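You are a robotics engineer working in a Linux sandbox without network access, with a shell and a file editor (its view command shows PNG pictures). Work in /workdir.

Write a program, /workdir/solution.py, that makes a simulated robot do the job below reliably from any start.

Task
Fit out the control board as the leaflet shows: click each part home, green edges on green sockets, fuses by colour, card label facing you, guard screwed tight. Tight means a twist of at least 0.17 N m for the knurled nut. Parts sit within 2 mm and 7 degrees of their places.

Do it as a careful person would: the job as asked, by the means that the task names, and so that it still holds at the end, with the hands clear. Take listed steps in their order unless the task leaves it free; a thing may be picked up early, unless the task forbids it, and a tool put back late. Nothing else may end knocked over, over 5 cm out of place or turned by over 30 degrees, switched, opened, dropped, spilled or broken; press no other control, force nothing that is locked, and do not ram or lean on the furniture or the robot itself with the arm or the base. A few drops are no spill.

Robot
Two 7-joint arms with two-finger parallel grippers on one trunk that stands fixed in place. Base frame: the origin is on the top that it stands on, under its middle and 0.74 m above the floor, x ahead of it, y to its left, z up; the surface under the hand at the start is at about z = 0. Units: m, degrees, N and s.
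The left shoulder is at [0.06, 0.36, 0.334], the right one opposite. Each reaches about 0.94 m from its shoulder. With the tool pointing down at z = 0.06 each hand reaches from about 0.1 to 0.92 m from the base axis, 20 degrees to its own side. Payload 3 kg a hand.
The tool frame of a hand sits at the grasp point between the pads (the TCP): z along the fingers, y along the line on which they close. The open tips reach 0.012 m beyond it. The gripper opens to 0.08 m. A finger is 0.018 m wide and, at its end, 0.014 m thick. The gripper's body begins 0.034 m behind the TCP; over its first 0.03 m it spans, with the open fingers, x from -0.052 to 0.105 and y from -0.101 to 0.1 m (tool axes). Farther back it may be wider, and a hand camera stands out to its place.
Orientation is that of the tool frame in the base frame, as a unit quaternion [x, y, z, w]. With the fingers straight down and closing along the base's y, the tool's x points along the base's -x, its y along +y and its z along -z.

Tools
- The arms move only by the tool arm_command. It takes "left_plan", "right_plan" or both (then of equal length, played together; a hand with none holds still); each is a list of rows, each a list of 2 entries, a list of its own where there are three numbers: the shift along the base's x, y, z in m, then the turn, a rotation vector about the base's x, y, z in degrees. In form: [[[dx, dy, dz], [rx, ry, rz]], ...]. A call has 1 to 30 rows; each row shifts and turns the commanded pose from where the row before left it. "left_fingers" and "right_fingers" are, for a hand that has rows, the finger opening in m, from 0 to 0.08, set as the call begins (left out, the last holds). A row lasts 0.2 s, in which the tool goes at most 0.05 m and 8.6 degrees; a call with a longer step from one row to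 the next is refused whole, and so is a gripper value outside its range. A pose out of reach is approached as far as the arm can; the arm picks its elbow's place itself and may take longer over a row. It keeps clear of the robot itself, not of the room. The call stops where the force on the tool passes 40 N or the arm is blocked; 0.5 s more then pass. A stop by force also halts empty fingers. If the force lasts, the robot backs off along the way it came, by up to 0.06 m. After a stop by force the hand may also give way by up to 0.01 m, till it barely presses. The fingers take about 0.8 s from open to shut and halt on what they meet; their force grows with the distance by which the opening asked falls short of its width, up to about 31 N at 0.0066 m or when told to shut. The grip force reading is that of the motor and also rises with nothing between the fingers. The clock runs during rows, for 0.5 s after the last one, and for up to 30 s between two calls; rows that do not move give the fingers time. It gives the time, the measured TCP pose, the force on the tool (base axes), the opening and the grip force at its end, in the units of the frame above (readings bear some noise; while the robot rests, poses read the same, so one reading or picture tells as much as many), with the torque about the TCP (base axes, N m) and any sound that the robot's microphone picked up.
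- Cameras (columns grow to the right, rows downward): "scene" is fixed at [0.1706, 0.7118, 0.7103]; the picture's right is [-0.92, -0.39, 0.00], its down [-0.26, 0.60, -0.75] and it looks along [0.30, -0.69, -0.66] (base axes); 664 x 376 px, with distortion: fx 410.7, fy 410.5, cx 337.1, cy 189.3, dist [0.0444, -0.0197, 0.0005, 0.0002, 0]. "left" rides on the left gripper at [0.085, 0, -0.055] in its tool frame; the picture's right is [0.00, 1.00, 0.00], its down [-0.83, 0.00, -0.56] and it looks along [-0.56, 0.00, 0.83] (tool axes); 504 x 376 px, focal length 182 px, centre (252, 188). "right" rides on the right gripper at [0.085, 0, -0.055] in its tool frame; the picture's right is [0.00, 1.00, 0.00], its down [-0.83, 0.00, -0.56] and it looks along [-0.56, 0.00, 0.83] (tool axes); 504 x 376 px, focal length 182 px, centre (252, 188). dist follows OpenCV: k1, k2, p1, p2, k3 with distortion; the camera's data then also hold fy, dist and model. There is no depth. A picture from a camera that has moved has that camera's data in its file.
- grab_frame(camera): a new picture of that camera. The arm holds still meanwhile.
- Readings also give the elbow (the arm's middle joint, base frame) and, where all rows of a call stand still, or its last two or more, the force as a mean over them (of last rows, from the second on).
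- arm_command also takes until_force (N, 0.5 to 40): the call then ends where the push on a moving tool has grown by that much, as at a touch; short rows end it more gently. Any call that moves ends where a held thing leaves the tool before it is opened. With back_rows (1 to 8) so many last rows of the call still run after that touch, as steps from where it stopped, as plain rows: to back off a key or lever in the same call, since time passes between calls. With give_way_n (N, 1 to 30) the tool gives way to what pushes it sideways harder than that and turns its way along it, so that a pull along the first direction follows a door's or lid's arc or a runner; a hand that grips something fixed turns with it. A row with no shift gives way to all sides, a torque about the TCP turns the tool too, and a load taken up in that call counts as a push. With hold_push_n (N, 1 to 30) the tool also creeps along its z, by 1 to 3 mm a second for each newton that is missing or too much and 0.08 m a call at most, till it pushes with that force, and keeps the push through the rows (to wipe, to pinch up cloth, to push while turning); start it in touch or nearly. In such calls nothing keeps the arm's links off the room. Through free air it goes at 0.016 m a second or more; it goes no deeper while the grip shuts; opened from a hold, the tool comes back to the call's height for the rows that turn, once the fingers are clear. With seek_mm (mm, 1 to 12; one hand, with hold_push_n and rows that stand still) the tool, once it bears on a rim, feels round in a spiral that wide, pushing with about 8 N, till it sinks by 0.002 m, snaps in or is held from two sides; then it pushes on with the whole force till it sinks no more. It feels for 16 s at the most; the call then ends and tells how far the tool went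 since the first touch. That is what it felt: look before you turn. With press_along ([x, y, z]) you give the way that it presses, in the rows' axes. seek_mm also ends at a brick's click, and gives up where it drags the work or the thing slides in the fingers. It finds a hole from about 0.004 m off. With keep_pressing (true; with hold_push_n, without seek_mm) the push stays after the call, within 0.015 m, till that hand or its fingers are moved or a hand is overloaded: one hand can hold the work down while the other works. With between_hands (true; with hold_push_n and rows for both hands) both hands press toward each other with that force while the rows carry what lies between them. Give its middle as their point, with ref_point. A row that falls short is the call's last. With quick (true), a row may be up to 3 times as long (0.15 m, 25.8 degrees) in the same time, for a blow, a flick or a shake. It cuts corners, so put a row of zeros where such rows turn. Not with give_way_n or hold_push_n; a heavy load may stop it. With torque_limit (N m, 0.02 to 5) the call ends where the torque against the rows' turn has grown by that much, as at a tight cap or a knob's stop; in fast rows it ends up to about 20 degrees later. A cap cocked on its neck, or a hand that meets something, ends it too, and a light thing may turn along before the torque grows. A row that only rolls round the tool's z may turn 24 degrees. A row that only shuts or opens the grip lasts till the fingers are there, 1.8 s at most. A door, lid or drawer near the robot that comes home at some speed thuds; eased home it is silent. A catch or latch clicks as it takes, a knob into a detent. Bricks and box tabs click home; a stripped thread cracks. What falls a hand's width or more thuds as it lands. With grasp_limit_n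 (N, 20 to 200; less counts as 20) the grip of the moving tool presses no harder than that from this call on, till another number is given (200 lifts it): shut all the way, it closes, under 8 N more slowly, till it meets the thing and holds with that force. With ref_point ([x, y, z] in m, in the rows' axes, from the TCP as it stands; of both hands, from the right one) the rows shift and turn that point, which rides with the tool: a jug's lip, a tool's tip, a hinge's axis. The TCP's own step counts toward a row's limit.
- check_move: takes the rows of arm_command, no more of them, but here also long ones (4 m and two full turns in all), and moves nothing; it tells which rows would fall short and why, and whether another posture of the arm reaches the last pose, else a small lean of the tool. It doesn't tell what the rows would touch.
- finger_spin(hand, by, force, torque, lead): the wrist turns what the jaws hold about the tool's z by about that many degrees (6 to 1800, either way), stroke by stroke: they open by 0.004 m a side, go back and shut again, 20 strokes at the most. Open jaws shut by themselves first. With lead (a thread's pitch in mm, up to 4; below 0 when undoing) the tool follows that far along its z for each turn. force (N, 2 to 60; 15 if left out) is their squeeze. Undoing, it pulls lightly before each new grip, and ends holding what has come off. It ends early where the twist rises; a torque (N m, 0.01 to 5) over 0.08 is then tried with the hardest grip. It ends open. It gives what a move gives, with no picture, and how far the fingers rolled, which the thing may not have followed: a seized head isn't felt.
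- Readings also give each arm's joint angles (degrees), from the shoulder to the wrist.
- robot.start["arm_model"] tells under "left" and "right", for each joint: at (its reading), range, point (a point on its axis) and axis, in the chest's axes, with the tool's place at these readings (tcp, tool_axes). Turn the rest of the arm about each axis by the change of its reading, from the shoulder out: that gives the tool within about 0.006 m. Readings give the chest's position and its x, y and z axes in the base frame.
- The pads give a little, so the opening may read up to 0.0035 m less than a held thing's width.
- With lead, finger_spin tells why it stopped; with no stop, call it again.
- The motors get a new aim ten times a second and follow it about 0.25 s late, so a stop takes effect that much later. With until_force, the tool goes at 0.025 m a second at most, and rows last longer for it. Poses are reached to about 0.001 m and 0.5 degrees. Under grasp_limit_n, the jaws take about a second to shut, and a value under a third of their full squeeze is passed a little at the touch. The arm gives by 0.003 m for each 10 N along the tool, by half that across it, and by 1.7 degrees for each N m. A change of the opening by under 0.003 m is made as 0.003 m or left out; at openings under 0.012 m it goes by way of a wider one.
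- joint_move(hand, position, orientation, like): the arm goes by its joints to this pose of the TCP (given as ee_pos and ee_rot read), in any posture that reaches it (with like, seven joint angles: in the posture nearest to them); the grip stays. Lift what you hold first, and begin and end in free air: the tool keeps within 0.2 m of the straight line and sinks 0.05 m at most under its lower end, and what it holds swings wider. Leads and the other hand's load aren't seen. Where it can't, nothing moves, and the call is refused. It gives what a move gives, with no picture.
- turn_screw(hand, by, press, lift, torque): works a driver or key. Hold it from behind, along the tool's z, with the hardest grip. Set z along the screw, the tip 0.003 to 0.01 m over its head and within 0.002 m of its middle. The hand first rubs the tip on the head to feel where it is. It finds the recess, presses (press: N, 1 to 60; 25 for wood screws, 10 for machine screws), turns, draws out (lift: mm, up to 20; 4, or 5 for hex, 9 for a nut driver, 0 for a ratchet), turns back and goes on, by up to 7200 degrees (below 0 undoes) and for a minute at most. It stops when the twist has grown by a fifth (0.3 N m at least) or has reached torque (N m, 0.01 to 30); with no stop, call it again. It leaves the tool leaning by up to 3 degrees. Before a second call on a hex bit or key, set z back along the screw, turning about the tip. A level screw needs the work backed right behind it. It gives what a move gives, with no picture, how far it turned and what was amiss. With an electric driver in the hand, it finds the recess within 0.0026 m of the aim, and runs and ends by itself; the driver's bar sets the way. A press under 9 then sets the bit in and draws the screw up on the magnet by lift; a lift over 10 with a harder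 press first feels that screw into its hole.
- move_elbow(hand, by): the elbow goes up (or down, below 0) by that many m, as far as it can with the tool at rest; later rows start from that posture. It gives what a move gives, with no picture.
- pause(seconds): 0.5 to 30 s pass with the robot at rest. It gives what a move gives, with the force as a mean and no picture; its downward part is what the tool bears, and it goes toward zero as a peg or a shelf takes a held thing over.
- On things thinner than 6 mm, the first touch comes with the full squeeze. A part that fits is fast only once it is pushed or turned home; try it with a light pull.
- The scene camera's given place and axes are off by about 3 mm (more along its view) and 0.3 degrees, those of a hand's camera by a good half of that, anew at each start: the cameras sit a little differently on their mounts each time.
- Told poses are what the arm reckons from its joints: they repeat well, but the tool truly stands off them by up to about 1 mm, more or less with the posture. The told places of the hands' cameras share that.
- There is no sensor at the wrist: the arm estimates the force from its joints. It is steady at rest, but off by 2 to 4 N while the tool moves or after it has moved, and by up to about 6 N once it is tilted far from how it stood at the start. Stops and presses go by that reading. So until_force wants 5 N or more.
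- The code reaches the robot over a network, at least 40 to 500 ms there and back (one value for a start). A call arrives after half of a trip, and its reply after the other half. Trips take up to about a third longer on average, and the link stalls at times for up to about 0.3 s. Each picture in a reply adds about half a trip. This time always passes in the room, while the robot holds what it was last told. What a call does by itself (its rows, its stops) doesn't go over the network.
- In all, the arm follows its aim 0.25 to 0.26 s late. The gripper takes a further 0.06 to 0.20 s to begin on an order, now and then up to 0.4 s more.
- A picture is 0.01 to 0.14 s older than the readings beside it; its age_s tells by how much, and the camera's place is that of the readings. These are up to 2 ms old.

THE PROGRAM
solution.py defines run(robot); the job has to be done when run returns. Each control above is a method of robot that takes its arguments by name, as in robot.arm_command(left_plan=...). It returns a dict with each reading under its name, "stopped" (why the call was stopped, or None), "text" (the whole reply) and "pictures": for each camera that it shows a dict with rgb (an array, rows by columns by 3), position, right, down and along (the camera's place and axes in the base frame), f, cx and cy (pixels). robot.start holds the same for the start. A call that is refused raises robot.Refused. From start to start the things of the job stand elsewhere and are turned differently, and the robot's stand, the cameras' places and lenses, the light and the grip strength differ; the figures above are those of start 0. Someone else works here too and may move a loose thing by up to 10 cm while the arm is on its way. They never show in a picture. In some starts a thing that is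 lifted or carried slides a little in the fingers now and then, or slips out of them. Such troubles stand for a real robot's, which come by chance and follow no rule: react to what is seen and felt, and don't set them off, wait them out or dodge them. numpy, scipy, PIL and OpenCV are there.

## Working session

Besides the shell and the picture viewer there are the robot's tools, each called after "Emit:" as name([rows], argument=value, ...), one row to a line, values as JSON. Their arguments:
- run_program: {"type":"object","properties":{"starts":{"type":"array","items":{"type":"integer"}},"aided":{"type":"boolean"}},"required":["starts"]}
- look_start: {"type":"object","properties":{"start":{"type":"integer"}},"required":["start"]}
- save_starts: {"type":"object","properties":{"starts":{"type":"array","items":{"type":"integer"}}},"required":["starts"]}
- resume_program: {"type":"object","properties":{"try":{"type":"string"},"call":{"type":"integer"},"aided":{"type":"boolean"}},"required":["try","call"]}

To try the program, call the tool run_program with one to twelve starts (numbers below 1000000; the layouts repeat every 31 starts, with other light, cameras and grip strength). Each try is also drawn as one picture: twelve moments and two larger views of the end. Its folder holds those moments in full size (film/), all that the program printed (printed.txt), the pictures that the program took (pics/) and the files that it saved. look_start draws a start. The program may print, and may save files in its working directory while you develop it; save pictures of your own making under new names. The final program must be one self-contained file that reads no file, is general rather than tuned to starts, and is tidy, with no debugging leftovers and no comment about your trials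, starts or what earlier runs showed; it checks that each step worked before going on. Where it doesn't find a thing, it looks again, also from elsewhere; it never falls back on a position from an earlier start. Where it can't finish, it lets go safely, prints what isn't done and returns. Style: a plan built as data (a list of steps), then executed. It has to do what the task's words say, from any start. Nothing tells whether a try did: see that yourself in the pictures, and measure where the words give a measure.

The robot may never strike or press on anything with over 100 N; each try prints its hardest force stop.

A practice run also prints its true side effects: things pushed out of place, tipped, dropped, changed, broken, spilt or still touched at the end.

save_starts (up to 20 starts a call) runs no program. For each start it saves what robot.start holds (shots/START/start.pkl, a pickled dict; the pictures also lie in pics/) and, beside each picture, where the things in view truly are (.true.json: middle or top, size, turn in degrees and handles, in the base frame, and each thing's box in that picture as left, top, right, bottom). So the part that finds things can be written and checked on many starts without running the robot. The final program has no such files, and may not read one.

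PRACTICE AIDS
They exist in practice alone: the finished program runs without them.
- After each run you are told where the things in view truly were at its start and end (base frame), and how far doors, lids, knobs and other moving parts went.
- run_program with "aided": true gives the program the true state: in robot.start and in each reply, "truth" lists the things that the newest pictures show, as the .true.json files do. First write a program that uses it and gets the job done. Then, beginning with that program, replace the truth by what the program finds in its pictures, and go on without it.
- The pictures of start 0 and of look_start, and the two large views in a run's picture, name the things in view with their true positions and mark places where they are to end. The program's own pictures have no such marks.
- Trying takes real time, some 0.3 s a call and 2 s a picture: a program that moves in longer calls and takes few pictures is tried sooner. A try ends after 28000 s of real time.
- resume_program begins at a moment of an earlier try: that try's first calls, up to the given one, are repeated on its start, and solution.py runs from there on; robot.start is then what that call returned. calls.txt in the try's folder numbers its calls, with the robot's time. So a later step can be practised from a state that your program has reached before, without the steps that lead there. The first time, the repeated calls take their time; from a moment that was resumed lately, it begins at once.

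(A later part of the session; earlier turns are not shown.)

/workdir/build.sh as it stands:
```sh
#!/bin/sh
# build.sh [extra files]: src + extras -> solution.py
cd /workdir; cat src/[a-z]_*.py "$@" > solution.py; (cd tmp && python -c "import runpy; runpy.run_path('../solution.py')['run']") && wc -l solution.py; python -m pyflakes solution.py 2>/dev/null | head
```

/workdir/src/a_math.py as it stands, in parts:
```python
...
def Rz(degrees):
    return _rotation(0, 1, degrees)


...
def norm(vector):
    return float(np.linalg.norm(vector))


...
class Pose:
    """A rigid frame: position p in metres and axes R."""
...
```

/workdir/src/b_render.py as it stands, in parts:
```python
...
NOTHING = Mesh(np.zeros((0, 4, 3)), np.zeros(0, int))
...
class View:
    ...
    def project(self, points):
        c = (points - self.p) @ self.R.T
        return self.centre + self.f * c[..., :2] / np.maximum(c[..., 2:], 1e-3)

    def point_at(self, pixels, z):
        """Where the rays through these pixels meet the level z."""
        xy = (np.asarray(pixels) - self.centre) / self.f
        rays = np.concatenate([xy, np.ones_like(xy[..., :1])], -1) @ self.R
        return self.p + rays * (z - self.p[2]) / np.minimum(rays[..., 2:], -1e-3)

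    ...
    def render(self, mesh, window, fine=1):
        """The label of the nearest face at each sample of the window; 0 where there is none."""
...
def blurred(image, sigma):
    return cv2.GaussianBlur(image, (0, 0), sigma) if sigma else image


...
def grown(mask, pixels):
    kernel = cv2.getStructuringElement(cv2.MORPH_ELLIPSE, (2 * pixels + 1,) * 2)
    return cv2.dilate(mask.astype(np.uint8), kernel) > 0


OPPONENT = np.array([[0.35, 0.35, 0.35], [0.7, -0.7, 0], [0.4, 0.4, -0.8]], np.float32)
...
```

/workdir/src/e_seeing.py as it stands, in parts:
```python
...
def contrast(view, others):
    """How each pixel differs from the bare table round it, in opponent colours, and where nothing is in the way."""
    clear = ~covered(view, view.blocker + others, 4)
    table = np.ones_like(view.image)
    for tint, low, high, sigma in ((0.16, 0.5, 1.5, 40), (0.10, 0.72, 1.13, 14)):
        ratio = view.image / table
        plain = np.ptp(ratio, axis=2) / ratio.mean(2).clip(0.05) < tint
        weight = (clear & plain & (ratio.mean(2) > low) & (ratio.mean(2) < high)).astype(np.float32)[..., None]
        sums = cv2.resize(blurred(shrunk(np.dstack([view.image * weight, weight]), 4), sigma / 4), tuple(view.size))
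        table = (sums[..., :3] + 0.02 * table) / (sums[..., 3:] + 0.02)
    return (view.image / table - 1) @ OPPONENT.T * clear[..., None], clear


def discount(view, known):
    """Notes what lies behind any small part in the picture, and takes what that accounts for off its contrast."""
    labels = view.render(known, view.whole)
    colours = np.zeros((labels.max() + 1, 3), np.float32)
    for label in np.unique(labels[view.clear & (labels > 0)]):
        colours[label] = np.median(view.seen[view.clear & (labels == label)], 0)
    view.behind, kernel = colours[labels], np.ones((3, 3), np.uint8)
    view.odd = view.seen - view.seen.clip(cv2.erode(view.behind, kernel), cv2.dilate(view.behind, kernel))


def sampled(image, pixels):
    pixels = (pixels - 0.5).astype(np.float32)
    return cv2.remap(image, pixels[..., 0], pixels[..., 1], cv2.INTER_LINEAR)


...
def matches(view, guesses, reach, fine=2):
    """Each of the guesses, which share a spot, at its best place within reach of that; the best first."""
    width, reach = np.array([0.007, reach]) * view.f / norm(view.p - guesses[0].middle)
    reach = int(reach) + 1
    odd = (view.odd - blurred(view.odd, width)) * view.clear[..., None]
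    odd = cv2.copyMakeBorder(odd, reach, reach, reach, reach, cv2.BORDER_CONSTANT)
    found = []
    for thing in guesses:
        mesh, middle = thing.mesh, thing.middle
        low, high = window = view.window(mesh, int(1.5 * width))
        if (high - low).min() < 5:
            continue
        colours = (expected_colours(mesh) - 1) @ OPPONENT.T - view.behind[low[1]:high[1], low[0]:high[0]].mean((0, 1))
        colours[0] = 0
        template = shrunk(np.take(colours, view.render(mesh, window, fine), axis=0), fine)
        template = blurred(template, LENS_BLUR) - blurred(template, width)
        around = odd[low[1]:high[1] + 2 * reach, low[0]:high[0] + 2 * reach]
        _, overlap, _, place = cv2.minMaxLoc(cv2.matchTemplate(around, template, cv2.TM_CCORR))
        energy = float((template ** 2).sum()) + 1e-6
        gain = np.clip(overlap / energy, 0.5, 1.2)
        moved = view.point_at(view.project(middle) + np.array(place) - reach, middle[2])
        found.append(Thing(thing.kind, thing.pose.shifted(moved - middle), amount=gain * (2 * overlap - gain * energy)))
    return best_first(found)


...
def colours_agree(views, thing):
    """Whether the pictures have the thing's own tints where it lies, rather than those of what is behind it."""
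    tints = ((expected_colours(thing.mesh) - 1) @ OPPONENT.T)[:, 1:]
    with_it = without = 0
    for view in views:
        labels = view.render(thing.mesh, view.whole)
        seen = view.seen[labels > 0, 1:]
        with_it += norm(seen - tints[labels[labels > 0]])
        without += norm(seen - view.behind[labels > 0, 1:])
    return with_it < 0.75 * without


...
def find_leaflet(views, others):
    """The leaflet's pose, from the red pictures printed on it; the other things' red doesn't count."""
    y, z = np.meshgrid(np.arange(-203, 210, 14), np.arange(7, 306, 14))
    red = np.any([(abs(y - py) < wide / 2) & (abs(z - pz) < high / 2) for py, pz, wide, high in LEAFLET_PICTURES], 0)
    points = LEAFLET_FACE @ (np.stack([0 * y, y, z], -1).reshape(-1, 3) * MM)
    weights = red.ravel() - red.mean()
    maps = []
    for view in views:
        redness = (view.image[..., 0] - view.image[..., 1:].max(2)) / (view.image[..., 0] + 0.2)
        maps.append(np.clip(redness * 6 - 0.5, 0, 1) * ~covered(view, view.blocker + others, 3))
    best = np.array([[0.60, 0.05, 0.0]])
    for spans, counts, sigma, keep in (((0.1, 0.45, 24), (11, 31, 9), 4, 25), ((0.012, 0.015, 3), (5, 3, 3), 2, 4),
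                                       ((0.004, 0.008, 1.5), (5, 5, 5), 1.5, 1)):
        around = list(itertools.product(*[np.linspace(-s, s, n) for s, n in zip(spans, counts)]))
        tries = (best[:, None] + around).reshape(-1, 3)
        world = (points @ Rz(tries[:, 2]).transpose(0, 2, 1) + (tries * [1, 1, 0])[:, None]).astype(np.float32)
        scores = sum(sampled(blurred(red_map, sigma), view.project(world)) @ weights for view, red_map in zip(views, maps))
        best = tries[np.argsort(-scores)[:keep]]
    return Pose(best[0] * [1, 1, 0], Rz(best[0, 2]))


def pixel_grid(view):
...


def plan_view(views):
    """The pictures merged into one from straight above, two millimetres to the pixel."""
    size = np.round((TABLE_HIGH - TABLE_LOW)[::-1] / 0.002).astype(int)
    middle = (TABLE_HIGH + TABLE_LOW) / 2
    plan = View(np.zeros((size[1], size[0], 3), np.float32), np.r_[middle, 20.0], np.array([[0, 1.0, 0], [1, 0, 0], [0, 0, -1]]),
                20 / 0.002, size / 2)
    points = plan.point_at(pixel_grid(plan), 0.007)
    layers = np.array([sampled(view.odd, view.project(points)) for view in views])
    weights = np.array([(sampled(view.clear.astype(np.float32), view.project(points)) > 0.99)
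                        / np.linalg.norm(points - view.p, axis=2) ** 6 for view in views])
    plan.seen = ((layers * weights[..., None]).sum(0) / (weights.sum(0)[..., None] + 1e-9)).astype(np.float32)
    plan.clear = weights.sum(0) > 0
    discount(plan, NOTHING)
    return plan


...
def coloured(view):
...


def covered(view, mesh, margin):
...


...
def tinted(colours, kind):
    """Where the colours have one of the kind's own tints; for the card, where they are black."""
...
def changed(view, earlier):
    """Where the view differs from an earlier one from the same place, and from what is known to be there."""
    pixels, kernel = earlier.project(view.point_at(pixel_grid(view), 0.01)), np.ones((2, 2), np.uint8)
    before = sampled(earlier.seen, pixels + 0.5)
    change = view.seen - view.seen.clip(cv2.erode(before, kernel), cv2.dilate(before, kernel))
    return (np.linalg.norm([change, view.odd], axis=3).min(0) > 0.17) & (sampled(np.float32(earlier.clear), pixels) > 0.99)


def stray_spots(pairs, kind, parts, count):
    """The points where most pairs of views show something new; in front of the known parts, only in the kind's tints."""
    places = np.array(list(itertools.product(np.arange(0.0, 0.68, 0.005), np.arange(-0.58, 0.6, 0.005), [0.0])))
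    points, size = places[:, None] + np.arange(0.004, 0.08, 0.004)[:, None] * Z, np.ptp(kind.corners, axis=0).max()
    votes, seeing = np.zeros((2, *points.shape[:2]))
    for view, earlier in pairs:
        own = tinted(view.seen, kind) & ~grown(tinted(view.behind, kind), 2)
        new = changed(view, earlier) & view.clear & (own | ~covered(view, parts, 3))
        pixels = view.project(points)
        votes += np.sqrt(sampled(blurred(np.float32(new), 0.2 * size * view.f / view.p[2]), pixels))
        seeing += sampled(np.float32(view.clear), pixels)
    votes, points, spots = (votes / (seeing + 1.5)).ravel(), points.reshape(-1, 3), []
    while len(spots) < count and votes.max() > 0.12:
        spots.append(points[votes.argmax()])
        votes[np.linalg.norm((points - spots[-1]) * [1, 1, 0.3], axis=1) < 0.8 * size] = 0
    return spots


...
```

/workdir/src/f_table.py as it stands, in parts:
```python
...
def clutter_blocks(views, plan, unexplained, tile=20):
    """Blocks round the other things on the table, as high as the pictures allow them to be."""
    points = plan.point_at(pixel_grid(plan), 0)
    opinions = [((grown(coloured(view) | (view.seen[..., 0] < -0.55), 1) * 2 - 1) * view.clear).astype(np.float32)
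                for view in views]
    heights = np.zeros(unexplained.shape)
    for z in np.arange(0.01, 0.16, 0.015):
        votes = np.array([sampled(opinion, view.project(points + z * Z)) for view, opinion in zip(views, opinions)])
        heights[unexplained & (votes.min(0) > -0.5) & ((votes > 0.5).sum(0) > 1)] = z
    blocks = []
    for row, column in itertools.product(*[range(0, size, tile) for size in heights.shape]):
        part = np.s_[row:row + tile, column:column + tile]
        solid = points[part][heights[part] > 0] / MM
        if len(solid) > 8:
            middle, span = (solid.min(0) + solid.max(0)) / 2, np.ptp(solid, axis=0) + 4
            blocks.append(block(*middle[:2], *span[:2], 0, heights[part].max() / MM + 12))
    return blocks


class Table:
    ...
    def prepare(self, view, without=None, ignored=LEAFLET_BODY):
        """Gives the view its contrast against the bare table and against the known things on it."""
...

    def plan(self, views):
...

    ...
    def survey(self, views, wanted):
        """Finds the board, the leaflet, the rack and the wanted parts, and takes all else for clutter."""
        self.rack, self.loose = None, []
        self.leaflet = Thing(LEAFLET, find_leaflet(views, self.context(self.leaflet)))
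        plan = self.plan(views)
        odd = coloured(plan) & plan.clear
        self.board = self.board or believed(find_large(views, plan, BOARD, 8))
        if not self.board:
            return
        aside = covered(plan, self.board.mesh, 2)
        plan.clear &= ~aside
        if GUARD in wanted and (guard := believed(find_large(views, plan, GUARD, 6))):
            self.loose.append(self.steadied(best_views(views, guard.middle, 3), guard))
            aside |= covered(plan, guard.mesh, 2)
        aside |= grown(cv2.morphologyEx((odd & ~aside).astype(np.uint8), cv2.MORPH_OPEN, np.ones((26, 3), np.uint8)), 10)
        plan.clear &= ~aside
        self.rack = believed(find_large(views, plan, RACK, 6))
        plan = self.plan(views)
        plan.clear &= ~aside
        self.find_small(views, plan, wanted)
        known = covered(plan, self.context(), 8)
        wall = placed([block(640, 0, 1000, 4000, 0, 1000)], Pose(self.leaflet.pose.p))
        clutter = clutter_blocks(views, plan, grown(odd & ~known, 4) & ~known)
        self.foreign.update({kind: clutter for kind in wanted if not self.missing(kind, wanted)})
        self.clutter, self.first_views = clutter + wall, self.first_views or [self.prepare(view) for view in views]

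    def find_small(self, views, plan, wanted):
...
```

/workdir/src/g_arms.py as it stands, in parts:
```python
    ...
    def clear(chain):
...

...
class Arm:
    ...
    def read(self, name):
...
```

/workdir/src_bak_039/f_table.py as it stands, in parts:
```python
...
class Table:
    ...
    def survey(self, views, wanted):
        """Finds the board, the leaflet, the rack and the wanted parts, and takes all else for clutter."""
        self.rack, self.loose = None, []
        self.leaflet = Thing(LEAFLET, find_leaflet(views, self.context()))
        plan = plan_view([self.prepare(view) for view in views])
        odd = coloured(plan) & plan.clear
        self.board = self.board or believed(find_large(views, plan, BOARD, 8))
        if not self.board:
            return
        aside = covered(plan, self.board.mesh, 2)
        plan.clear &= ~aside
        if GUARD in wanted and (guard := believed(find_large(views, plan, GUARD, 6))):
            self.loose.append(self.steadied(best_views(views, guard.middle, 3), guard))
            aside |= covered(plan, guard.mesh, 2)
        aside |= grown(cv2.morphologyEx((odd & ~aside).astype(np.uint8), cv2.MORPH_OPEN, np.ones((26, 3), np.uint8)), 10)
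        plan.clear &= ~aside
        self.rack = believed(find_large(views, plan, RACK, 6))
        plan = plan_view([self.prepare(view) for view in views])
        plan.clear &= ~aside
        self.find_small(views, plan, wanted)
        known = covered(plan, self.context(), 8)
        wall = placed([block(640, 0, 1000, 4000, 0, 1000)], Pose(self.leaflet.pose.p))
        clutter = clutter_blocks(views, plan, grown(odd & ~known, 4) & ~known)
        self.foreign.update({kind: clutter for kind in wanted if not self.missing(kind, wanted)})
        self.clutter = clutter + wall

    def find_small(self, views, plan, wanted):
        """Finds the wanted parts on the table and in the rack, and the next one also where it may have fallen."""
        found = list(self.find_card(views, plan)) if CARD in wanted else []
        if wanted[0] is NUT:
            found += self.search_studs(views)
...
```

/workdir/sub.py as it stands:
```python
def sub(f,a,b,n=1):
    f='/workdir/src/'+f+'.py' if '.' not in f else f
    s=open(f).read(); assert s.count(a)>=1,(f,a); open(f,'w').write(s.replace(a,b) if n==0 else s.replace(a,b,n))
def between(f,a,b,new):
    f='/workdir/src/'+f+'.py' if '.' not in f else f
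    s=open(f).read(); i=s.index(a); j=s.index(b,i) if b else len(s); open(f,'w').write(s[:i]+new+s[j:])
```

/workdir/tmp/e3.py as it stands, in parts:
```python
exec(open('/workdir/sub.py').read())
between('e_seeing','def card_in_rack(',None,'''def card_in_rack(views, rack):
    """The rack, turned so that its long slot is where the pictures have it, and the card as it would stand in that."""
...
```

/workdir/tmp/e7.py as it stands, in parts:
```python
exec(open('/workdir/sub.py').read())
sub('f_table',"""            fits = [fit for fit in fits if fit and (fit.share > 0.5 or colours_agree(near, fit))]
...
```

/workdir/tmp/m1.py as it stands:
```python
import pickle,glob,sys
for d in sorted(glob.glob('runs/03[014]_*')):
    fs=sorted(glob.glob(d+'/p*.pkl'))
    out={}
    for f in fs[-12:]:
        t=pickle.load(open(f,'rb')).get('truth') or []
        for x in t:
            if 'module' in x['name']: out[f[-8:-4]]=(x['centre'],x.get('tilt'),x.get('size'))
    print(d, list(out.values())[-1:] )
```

```bash
cd /workdir && cat > tmp/e8.py <<'EOF'
exec(open('/workdir/sub.py').read())
sub('b_render',"""    return cv2.GaussianBlur(image, (0, 0), sigma) if sigma else image""","""    return cv2.GaussianBlur(np.asarray(image, np.float32), (0, 0), sigma) if sigma else image""")
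sub('e_seeing',"""    return (view.image / table - 1) @ OPPONENT.T * clear[..., None], clear""","""    return np.float16((view.image / table - 1) @ OPPONENT.T * clear[..., None]), clear""")
between('e_seeing',"    labels = view.render(known, view.whole)","def sampled",'''    labels, seen = view.render(known, view.whole), np.float32(view.seen)
    view.labels, view.colours = np.uint8(labels), np.zeros((labels.max() + 1, 3), np.float32)
    for label in np.unique(labels[view.clear & (labels > 0)]):
        view.colours[label] = np.median(seen[view.clear & (labels == label)], 0)
    view.odd = np.float16(beyond(seen, view.colours[labels], 3))


def beyond(image, expected, slack):
    """By how much the image goes beyond the values that are expected within a square of so many pixels."""
    kernel = np.ones((slack, slack), np.uint8)
    return image - image.clip(cv2.erode(expected, kernel), cv2.dilate(expected, kernel))


''')
sub('e_seeing',"cv2.remap(image,","cv2.remap(np.asarray(image, np.float32),")
sub('e_seeing',"""    odd = (view.odd - blurred(view.odd, width)) * view.clear[..., None]
""","""    odd, behind = (view.odd - blurred(view.odd, width)) * view.clear[..., None], view.colours[view.labels]
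""")
sub('e_seeing',"OPPONENT.T - view.behind[low","OPPONENT.T - behind[low")
sub('e_seeing',"view.behind[labels > 0, 1:]","view.colours[view.labels[labels > 0], 1:]")
sub('e_seeing',"tinted(view.behind, kind)","tinted(view.colours, kind)[view.labels]")
between('e_seeing',"    pixels, kernel = earlier.project","def stray_spots",'''    pixels = earlier.project(view.point_at(pixel_grid(view), 0.01))
    change = beyond(view.seen, sampled(earlier.seen, pixels + 0.5), 2)
    return (np.linalg.norm([change, view.odd], axis=3).min(0) > 0.17) & (sampled(earlier.clear, pixels) > 0.99)


''')
between('e_seeing',"    places = np.array(list(itertools.product(np.arange(0.0, 0.68","    while len(spots)",'''    points = np.float32(np.mgrid[0:0.72:0.005, -0.6:0.68:0.005, 0.004:0.08:0.004]).T
    votes, seeing = np.zeros((2, *points.shape[:3]), np.float32)
    size = np.ptp(kind.corners, axis=0).max()
    for view, earlier in pairs:
        own = tinted(view.seen, kind) & ~grown(tinted(view.colours, kind)[view.labels], 2)
        new = changed(view, earlier) & view.clear & (own | ~covered(view, parts, 3))
        new = blurred(new, 0.2 * size * view.f / view.p[2])
        for level, pixels in enumerate(map(view.project, points)):
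            votes[level] += np.sqrt(sampled(new, pixels))
            seeing[level] += sampled(view.clear, pixels)
    votes, points, spots = (votes / (seeing + 1.5)).ravel(), points.reshape(-1, 3), []
''')
between('e_seeing',"    layers = np.array([sampled(view.odd","    discount(plan, NOTHING)",'''    sums = weights = 0
    for view in views:
        pixels = view.project(points)
        weight = np.float32((sampled(view.clear, pixels) > 0.99) / np.linalg.norm(points - view.p, axis=2) ** 6)
        sums, weights = sums + sampled(view.odd, pixels) * weight[..., None], weights + weight
    plan.seen, plan.clear = sums / (weights[..., None] + 1e-9), weights > 0
''')
between('e_seeing',"    best = np.array([[0.60, 0.05, 0.0]])","    return Pose(best[0]",'''
    def scores(tries, soft):
        world = points @ Rz(tries[:, 2]).transpose(0, 2, 1) + (tries * [1, 1, 0])[:, None]
        return sum(sampled(red_map, view.project(world)) @ weights for view, red_map in zip(views, soft))

    best = np.array([[0.60, 0.05, 0.0]])
    for spans, counts, sigma, keep in (((0.1, 0.45, 24), (11, 31, 9), 4, 25), ((0.012, 0.015, 3), (5, 3, 3), 2, 4),
                                       ((0.004, 0.008, 1.5), (5, 5, 5), 1.5, 1)):
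        around = np.array(list(itertools.product(*[np.linspace(-s, s, n) for s, n in zip(spans, counts)])))
        tries, soft = (best[:, None] + around).reshape(-1, 3), [blurred(red_map, sigma) for red_map in maps]
        best = tries[np.argsort(-np.hstack([scores(some, soft) for some in np.array_split(tries, 16)]))[:keep]]
''')
sub('f_table',"""    opinions = [((grown(coloured(view) | (view.seen[..., 0] < -0.55), 1) * 2 - 1) * view.clear).astype(np.float32)
                for view in views]
""","""    opinions = [np.int8((grown(coloured(view) | (view.seen[..., 0] < -0.55), 1) * 2 - 1) * view.clear) for view in views]
""")
sub('f_table',"""        self.clutter, self.first_views = clutter + wall, self.first_views or [self.prepare(view) for view in views]
""","""        self.clutter = clutter + wall
        if not self.first_views:
            self.first_views = [self.prepare(view) for view in views]
            for view in views:
                del view.image, view.odd
""")
EOF
python tmp/e8.py; ./build.sh; grep -n "behind" src/e_seeing.py src/f_table.py | cut -c1-120; ./py tmp/m1.py | grep -v recognised
```

```text
2296 solution.py
src/e_seeing.py:37:    """Notes what lies behind any small part in the picture, and takes what that accounts for off its
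src/e_seeing.py:79:    odd, behind = (view.odd - blurred(view.odd, width)) * view.clear[..., None], view.colours[view.la
src/e_seeing.py:87:        colours = (expected_colours(mesh) - 1) @ OPPONENT.T - behind[low[1]:high[1], low[0]:high[0]].
src/e_seeing.py:172:    """Whether the pictures have the thing's own tints where it lies, rather than those of what is b
bare 10
loaded 82
  find_leaflet 112 -> 130 rss 112 t1
  plan_view 142 -> 163 rss 142 t0
  find_large 163 -> 177 rss 163 t6
  clutter_blocks 177 -> 187 rss 152 t1
first 158 187
way 158 187
way 159 187
way 160 187
way 160 187
views 160 187
  plan_view 201 -> 223 rss 223 t0
  plan_view 223 -> 233 rss 233 t0
  stray_spots 233 -> 268 rss 222 t1
  found_tumbled 268 -> 268 rss 222 t3
second 208 268
208
```

```bash
cd /workdir && ls && wc -l src/*.py solution.py && cat build.sh && ls runs | tail -30 && free -m && df -h . | tail -1
```

```text
__pycache__
base.py
build.sh
cal.py
chaos.py
chaos2.py
chaos3.py
cond.py
dev.py
ev.sh
exp_nut.py
hook.py
lg.sh
meas.py
mont.py
pics
py
rb.py
runs
sh.sh
shots
slips.py
solution.py
src
src_bak_039
src_bak_041
src_v1
start0
sub.py
tmp
weird.py
    96 src/a_math.py
   253 src/b_render.py
    51 src/c_space.py
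   238 src/d_models.py
   362 src/e_seeing.py
   212 src/f_table.py
   353 src/g_arms.py
   310 src/h_planning.py
   421 src/i_work.py
  2296 solution.py
  4592 total
#!/bin/sh
# build.sh [extra files]: src + extras -> solution.py
cd /workdir; cat src/[a-z]_*.py "$@" > solution.py; (cd tmp && python -c "import runpy; runpy.run_path('../solution.py')['run']") && wc -l solution.py; python -m pyflakes solution.py 2>/dev/null | head
040_start262
040_start263
040_start266
040_start270
040_start272
040_start275
041_start279
041_start280
041_start282
041_start284
041_start288
041_start292
041_start294
041_start296
041_start299
041_start301
041_start305
041_start309
042_start281
042_start283
042_start285
042_start286
042_start287
042_start289
042_start291
042_start293
042_start297
042_start302
042_start304
042_start307
               total        used        free      shared  buff/cache   available
Mem:            3984         342        3259          13         625        3642
Swap:              0           0           0
/dev/vda        252G   11G   71G  14% /
```

```bash
cd /workdir && cat src/i_work.py
```

```text
# ---------------------------------------------------------------- the work

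LOOKOUTS = [                    # camera places (x, y to the hand's own side, z), for a first look and for further ones
    [(0.40, 0.42, 0.38), (0.40, 0.15, 0.38), (0.26, 0.15, 0.27), (0.27, 0.42, 0.27)],
    [(0.44, 0.28, 0.39), (0.33, 0.28, 0.25), (0.33, 0.06, 0.25), (0.22, 0.20, 0.23)],
    [(0.44, 0.57, 0.38), (0.49, 0.46, 0.38)]]
TRIES = 8
PITCH = 1 * MM                  # of the studs' thread
TWIST = 0.2                     # N m: a little more than a tight nut has to bear


def lookout(hand, x, y, z):
    """The tool's pose in which the hand's camera looks straight down from that place."""
    axes = Ry(34.2) @ DOWN
    return Pose((x, y * SIDES[hand], z) - axes @ CAMERA.p, axes)


class Fitter:
    """Carries out the steps with both arms."""

    def __init__(self, robot):
        readings = dict(robot.start)
        self.arms = {hand: Arm(robot, readings, hand) for hand in SIDES}
        self.table = Table()
        self.planner = Planner(self.table)
        self.troubles = (Setback, robot.Refused, ValueError, cv2.error)
        self.looks = 0          # how many sets of lookouts the present knowledge comes from

    # getting about

    def go_to(self, arm, posture):
        """Swings the arm to the posture by a clear route, and tells whether it got there."""
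        blocks = self.table.blocks() + TABLE_TOP + self.arms[OTHER[arm.hand]].blocks()
        way = route(arm.hand, arm.joints, posture, arm.balls(), blocks)
        for station in way:
            before = arm.joints
            if not arm.swing(station):
                arm.swing(before)
                return False
        return bool(way)

    def travel(self, arm, goal, fingers=None, then=()):
        """Takes the hand through free air to the goal, in a posture in which it can go on through the poses."""
        chain = easy_chain(arm.hand, [goal, *then])
        if fingers is not None:
            arm.open_to(fingers)
        if chain is not None and not self.go_to(arm, chain[0]):
            self.go_to(arm, easiest(postures(arm.hand, lookout(arm.hand, *LOOKOUTS[0][0]))))
            self.go_to(arm, chain[0])
        if not arm.is_at(goal) or (then and not arm.can_follow(then)):
            self.planner.bar(arm.hand, goal)
            raise Unreachable(f'the {arm.hand} hand does not get to {np.round(goal.p, 2)}')

    def rest(self, arm):
        if not arm.is_at(rest_pose(arm.hand), 0.02):
            self.travel(arm, rest_pose(arm.hand))

    # looking

    def survey(self, wanted):
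        """Looks the table over from above; when called again at once, from further places too."""
        views = []
        self.looks = min(self.looks + 1, len(LOOKOUTS))
        for arm in sorted(self.arms.values(), key=lambda arm: arm.is_at(rest_pose(arm.hand), 0.02)):
            pictures = []
            for place in itertools.chain(*LOOKOUTS[:self.looks]):
                with contextlib.suppress(Unreachable):
                    self.travel(arm, lookout(arm.hand, *place), 0.08)
                    pictures.append(arm.picture())
            if len(pictures) > 2:
                arm.mount, arm.white = mount_shift(pictures), table_colour(pictures)
            views += [hand_view(picture, arm.opening, arm.mount, arm.white) for picture in pictures]
            self.rest(arm)
        self.table.survey(views, wanted)
        self.planner.known.clear()

    def look_again(self, arm, thing):
        seen = self.table.seen_again(arm.look(), thing)
        if not seen:
            raise Lost(f'the {thing.kind.name} is no longer where it was')
        self.table.loose[self.table.loose.index(thing)] = seen
        return seen

    # taking, passing and putting down

    def fetch(self, step):
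        """Gets a part of the step's kind into a hand that can seat it, and gives that arm."""
        for _ in range(10):
            way = self.planner.best_way(step)
            if not way:
                self.planner.barred.clear()
                raise Lost(f'no {step.kind.name} is found within reach')
            arm = self.arms[way.hand]
            self.rest(self.arms[OTHER[arm.hand]])
            if way.drag is not None:
                self.drag(arm, way.thing.pose @ way.grasp.pose, way.drag)
                raise Lost(f'the {step.kind.name} had to be dragged out of a tight spot')
            unread = step.kind is CARD and way.thing.pose.R[2, 1] > -0.5 and not self.table.is_racked(way.thing)
            if not self.take(arm, way.thing, way.grasp):
                continue
            if way.aside or way.meeting or unread or not self.table.is_at_place(arm.held, step):
                lifted = arm.pose.raised(LIFT)
                arm.follow(line(arm.pose, lifted, 0.005) + line(lifted, lifted.backed(HOVER), 0.015))
            if way.aside:
                self.put_down(arm, way.aside)
                continue
            if unread:
                self.check_label(arm)
            return self.pass_on(arm, way) if way.meeting else arm
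        raise Setback(f'the {step.kind.name} does not come to hand')

    def take(self, arm, thing, grasp):
        """Takes hold of the thing, unless the hand doesn't get there or a closer look shows it lying otherwise."""
        hover, *onward = approach(thing.pose @ grasp.pose)
        try:
            self.travel(arm, hover, grasp.opening, onward)
        except Unreachable:
            return False
        seen = self.look_again(arm, thing)
        if norm(seen.middle - thing.middle) > 0.006 or norm(turn_between(seen.pose.R, thing.pose.R)) > 10:
            return False
        grasp = self.planner.eased(seen, grasp) or grasp
        tool = seen.pose @ grasp.pose
        arm.open_to(grasp.opening)
        arm.follow(line(arm.pose, tool.backed(0.04), 0.012) + line(tool.backed(0.04), tool.backed(0.025)))
        if not (self.reach_in(arm, tool, seen) and arm.pinch(grasp)):
            self.planner.misses += 1
            self.planner.bar(arm.hand, tool)
            arm.move_to(tool.backed(HOVER))
            raise Lost(f'the {arm.hand} hand did not get hold of the {thing.kind.name}')
        self.planner.misses = 0
        self.table.loose.remove(seen)
        arm.hold(seen.kind, grasp, seen.pose.R)
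        return True

    def reach_in(self, arm, tool, thing):
        """Lowers the open fingers round the thing, down to its support if that is close. Tells if they got there."""
        tips = carried(hand_balls(round(arm.opening / MM)), [tool])
        if clearances(tips, self.table.blocks(thing) + TABLE_TOP)[0] > 1.2 * MM:
            arm.ease_to(tool)
        elif not (arm.ease_to(tool.raised(0.002)) or arm.feel_to(tool.raised(-0.0045))):
            arm.move_to(tool)
        return arm.is_at(tool)

    def drag(self, arm, tool, shift):
        self.travel(arm, tool.raised(LIFT), 0, [tool, tool.shifted(shift)])
        self.planner.bar(arm.hand, tool)
        self.planner.misses = 0
        arm.feel_to(tool.raised(-0.008))
        arm.shift(shift, 0.002, hold_push_n=6, press_along=[0, 0, -1], give_way_n=15)
        arm.shift(Z * LIFT - unit(shift) * 2 * MM)

    def put_down(self, arm, pose):
        """Sets the load down at the pose; again and at a slant, if the jaws then find it hanging on a pad."""
        tool = pose @ arm.load.pose.inverse()
        self.travel(arm, tool.backed(HOVER).raised(LIFT), then=[tool.raised(LIFT), tool])
        self.table.loose.append(Thing(arm.load.kind, arm.load.kind.settled(pose)))
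        for slant in (0, -10, 10, -15, 15, -10, 10):
            slanted = tool @ Pose(R=Ry(slant))
            arm.move_to(slanted.raised(0.025), 0.015)
            arm.feel_to(slanted.raised(-0.004))
            arm.release(SPARE)
            arm.move_to(tool.backed(0.04), 0.015)
            if not arm.pinch(arm.grasp):
                break
        arm.move_to(tool.backed(HOVER))

    def pass_on(self, giver, way):
        """Holds the load out for the other hand to take, and gives that arm."""
        taker, second = self.arms[OTHER[giver.hand]], way.second
        offered = way.meeting @ way.grasp.pose
        self.travel(giver, offered, then=[offered.backed(HOVER)])
        giver.inspect_load(giver.look())
        tool = giver.held.pose @ second.pose
        self.travel(taker, tool.backed(0.045), second.opening, [tool])
        try:
            seen = giver.seen_from(taker.look(), giver.load)
            tool = Pose(seen.middle - giver.held.middle) @ tool
            taker.move_to(tool.backed(0.018), 0.012)
            taker.ease_to(tool)
            if not (taker.is_at(tool, 0.0025) and taker.pinch(second)):
                self.planner.bar(taker.hand, tool)
                raise Setback(f'the {taker.hand} hand did not get hold of the {seen.kind.name}')
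        except Setback:
            taker.move_to(tool.backed(HOVER), 0.015)
            raise
        taker.hold(seen.kind, second, UPRIGHT)
        giver.release(SPARE)
        giver.move_to(giver.pose.backed(HOVER), 0.015)
        self.rest(giver)
        return taker

    def check_label(self, holder):
        """Shows a card to the other hand, from one side after another, until its label tells how it is held."""
        looker, grasp, shares = self.arms[OTHER[holder.hand]], holder.grasp, np.array([0.05, 0, 0, 0])
        for sight in CARD_VIEWS[:2] if grasp.pose.p[2] < CARD.middle[2] else CARD_VIEWS[2:]:
            unsure = np.diff(np.sort(shares))[-1] < 0.15
            if unsure and can_pass(grasp, sight) and (shown := self.planner.meeting(holder.hand, grasp, sight)[1]):
                self.travel(holder, shown @ grasp.pose)
                self.travel(looker, shown @ sight.pose, sight.width)
                view = looker.look()
                self.rest(looker)
                shares += [holder.seen_from(view, Thing(CARD, holder.load.pose @ turn)).share for turn in CARD_TURNS]
        if shares.argmax():
            turn = CARD_TURNS[shares.argmax()]
            holder.hold(CARD, replace(grasp, pose=turn @ grasp.pose), holder.restful @ turn.R)
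            raise Setback('the card is held the wrong way round')

    # seating

    def aim(self, arm, step):
        """Hovers over the step's place, looks at it and at the load, and gives the tool's pose with the part home."""
        effort, seat = self.planner.seating(arm.hand, arm.load.pose, arm.grasp.width, step)
        if effort == NEVER:
            raise Setback(f'the {arm.hand} hand does not reach the place')
        home = self.table.board.pose @ seat @ arm.load.pose.inverse()
        self.travel(arm, home.raised(step.rim + 0.02), then=[home])
        view = arm.look()
        seated = joined(*[thing.mesh for thing in self.table.seated])
        hidden = View(view.image, view.p, view.R, view.f, view.centre, view.blocker + arm.held.mesh + seated)
        board = refined([hidden], self.table.board, (3, 3, 1.5, 1), (1.6, 1.0, 0.6, 0.6), 2)
        arm.inspect_load(view, board.mesh + seated)
        if is_turned_about([view], arm.held, 15):
            raise Setback(f'the {step.kind.name} is held the wrong way round')
        return board.pose @ seat @ arm.load.pose.inverse()

    def lower(self, arm, home, step):
        """Lowers the load until it bears on something, and tells how far it then is above home."""
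        above = home.raised(step.rim + 0.005)
        if arm.pose.p[2] < above.p[2]:
            arm.shift(Z * (above.p[2] - arm.pose.p[2]), 0.005)
        arm.move_to(above, 0.008)
        if arm.feel_to(home.raised(-0.003)):
            arm.bear_down(6)
        return arm.pose.p[2] - home.p[2]

    def gauge(self, arm, step):
        """Like aim, whose picture leaves open how far off the load is along the line of sight: setting it on the rim tells."""
        home = self.aim(arm, step)
        self.lower(arm, (home @ arm.load.pose).turned(Rz(step.skew)) @ arm.load.pose.inverse(), step)
        touched = arm.pose.p[2] - step.rim
        if abs(touched - home.p[2]) > 0.002:
            arm.shift(Z * 0.01, 0.005)
            home = self.aim(arm, step)
        sight = home.R @ (CAMERA.p - arm.load.pose.p)
        return home.shifted(sight * np.clip(touched - home.p[2], -0.004, 0.004) / sight[2])

    def set_on(self, arm, step):
        """Brings the load to bear on its place, where it may stand already, and gives the tool's pose with it home."""
        if self.table.is_at_place(arm.held, step):
            home = arm.pose.raised(step.seat.p[2] - arm.held.pose.p[2])
            arm.bear_down(6)
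        else:
            home = self.gauge(arm, step)
            self.lower(arm, home, step)
        return home

    def leave(self, arm, step):
        """Lets go of the seated load and lifts the hand off."""
        self.table.seated.append(Thing(step.kind, self.table.board.pose @ step.seat))
        arm.release(0.008)
        arm.shift(Z * 0.05, 0.015)

    def click_home(self, arm, step):
        arm.clicked = False
        for radius in (1.2, 2.5, 3.5):
            home = self.set_on(arm, step)
            if arm.pose.p[2] - home.p[2] > step.rim - MM:
                arm.bear_down(10, seek_mm=radius)
            if arm.pose.p[2] - home.p[2] < step.rim - MM and self.press(arm, home):
                return self.leave(arm, step)
            arm.shift(Z * 0.02, 0.005)
        raise Setback(f'the {step.kind.name} does not click home')

    def press(self, arm, home):
        """Presses straight down, harder and harder, until the load has clicked and bears firmly, and then eases off."""
        start, given = arm.force, np.zeros(3)
        for _ in range(14):
            if arm.force[2] > (13 if arm.clicked else 32) or arm.pose.p[2] < home.p[2] - 0.007:
                break
            shift = np.r_[(arm.force - start)[:2] * 0.1, max((arm.force[2] - 35) * 0.3, -2)] * MM
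            given += shift
            if arm.play([[shift.tolist(), STILL[1]], STILL]):
                return arm.clicked
        if arm.force[2] > 6:
            arm.shift(np.r_[-given[:2], (arm.force[2] - 3) * 0.3 * MM], 0.005)
        return arm.clicked

    def lay_on(self, arm, step):
        for _ in range(3):
            home = self.aim(arm, step)
            if self.lower(arm, home, step) > 0.004:
                arm.bear_down(8, seek_mm=3.5)
            if arm.pose.p[2] - home.p[2] < 0.003:
                return self.leave(arm, step)
            arm.shift(Z * 0.02, 0.005)
        raise Setback(f'the {step.kind.name} does not go down over the posts')

    def screw_on(self, arm, step):
        """Starts the nut on its stud and runs it down until it is tight."""
        _, start, sweep = self.planner.stroke(arm.hand, step)
        for _ in range(3):
            seat = self.set_on(arm, step) @ arm.load.pose
            if self.start_thread(arm, sweep):
                break
            arm.shift(Z * 0.02, 0.005)
        else:
            raise Setback('the nut does not take on its stud')
        arm.load = None
        try:
            self.run_down(arm, Pose(seat.p + Z * arm.grasp.pose.p[2], start), step.rim, sweep)
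        finally:
            arm.release(SPARE)
            arm.shift(Z * 0.05, 0.015)
        self.table.seated.append(Thing(NUT, seat))

    def start_thread(self, arm, sweep):
        """Turns the held nut about its own axis, and tells whether it then withstands a light pull."""
        nut, grip = arm.held.pose, arm.load.pose.inverse()
        arm.follow([nut.turned(Rz(-turn)).raised(-PITCH * turn / 360) @ grip for turn in np.arange(7.5, sweep + 1, 7.5)])
        before = arm.pose
        arm.shift(Z * 0.005, 0.002)
        holds = arm.pose.p[2] - before.p[2] < 1.5 * MM
        if holds:
            arm.shift(Z * -0.004)
        return holds

    def run_down(self, arm, low, height, sweep):
        """Turns the nut down its stud, and on until it resists at once twice running. Then the pads slip on it."""
        sink, firm = PITCH * sweep / 360, []
        for above in np.arange(height - sink, 0, -sink):
            self.grip_again(arm, low.raised(above))
            arm.roll(-sweep, min(sink, above))
        while firm[-2:] != [True, True]:
            if len(firm) == 16:
                raise Lost('the nut does not get tight')
            self.grip_again(arm, low)
            firm.append(bool(arm.roll(-sweep, torque_limit=TWIST)) and arm.rolled_from(low) < 45)
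        for _ in range(5):
            self.grip_again(arm, low)
            arm.roll(-min(sweep, 135))

    def grip_again(self, arm, tool):
        arm.release(SPARE)
        arm.roll(arm.rolled_from(tool), -1.5 * MM)
        arm.move_to(tool)
        arm.set_fingers(0)

    # the whole job

    def get_rid(self, arm):
        """Puts the load down on a free spot, or else on whatever is below it."""
        for _ in range(4):
            with contextlib.suppress(Unreachable, ValueError):
                return self.put_down(arm, self.planner.spare_pose(arm))
        arm.feel_to(arm.pose.raised(-arm.pose.p[2]))
        arm.release(SPARE)
        arm.shift(Z * HOVER, 0.015)
        raise Lost(f'the {arm.hand} hand has set its load down where it was')

    def recover(self):
        """Puts down whatever is held, and takes both hands out of the way."""
        for arm in sorted(self.arms.values(), key=lambda arm: bool(arm.load)):
            try:
                if arm.load:
                    self.get_rid(arm)
            except self.troubles as setback:
                print(setback)
                self.looks = 0
            with contextlib.suppress(*self.troubles):
                self.rest(arm)

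    def carry_out(self, step, wanted):
        """Does one step, with fresh looks and further tries where it goes wrong, and tells whether it is done."""
        look = not self.looks
        for _ in range(TRIES):
            try:
                if look:
                    self.survey(wanted)
                step.action(self, self.fetch(step), step)
                return True
            except self.troubles as setback:
                print(f'{step.name}: {setback}')
                self.recover()
                look = type(setback) not in (Setback, Unreachable) or not self.looks
        return False


@dataclass
class Step:
    name: str
    kind: Kind
    seat: Pose          # the part's place in the board's frame
    rim: float          # how far above that it first meets the board
    action: callable
    skew: float = 20    # the turn with which it can't go in


ACROSS = Rz(-90)        # green edges toward the green sockets, and the card's label toward the robot
PLAN = [
    *[Step(f'driver {name}', DRIVER, at(0, y, 17.1, ACROSS), 6 * MM, Fitter.click_home)
      for name, y in zip(('E1', 'E0', 'Z', 'Y', 'X'), DRIVER_YS)],
    Step('blue fuse', BLUE_FUSE, at(FRONT_X, BLUE_Y, 16.6, ACROSS), 6.4 * MM, Fitter.click_home),
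    Step('yellow fuse', YELLOW_FUSE, at(FRONT_X, YELLOW_Y, 16.6, ACROSS), 6.4 * MM, Fitter.click_home),
    Step('wireless module', MODULE, at(FRONT_X, MODULE_Y, 17.1, ACROSS), 6 * MM, Fitter.click_home),
    Step('memory card', CARD, at(FRONT_X, CARD_Y, 14.9, ACROSS), 13.7 * MM, Fitter.click_home),
    Step('guard', GUARD, at(0, 0, 46, ACROSS), 16 * MM, Fitter.lay_on),
    *[Step(f'{name} nut', NUT, at(0, y, 56), 6 * MM, Fitter.screw_on, 0) for name, y in (('right', -POST_Y), ('left', POST_Y))]]


def run(robot):
    fitter = Fitter(robot)
    for arm in fitter.arms.values():
        arm.shift((min(0.5 - arm.pose.p[0], 0), 0, max(0.36 - arm.pose.p[2], 0)), 0.03)
    for done, step in enumerate(PLAN):
        if not fitter.carry_out(step, [later.kind for later in PLAN[done:]]):
            print('Not done:', ', '.join(later.name for later in PLAN[done:]))
            break
    fitter.recover()
```

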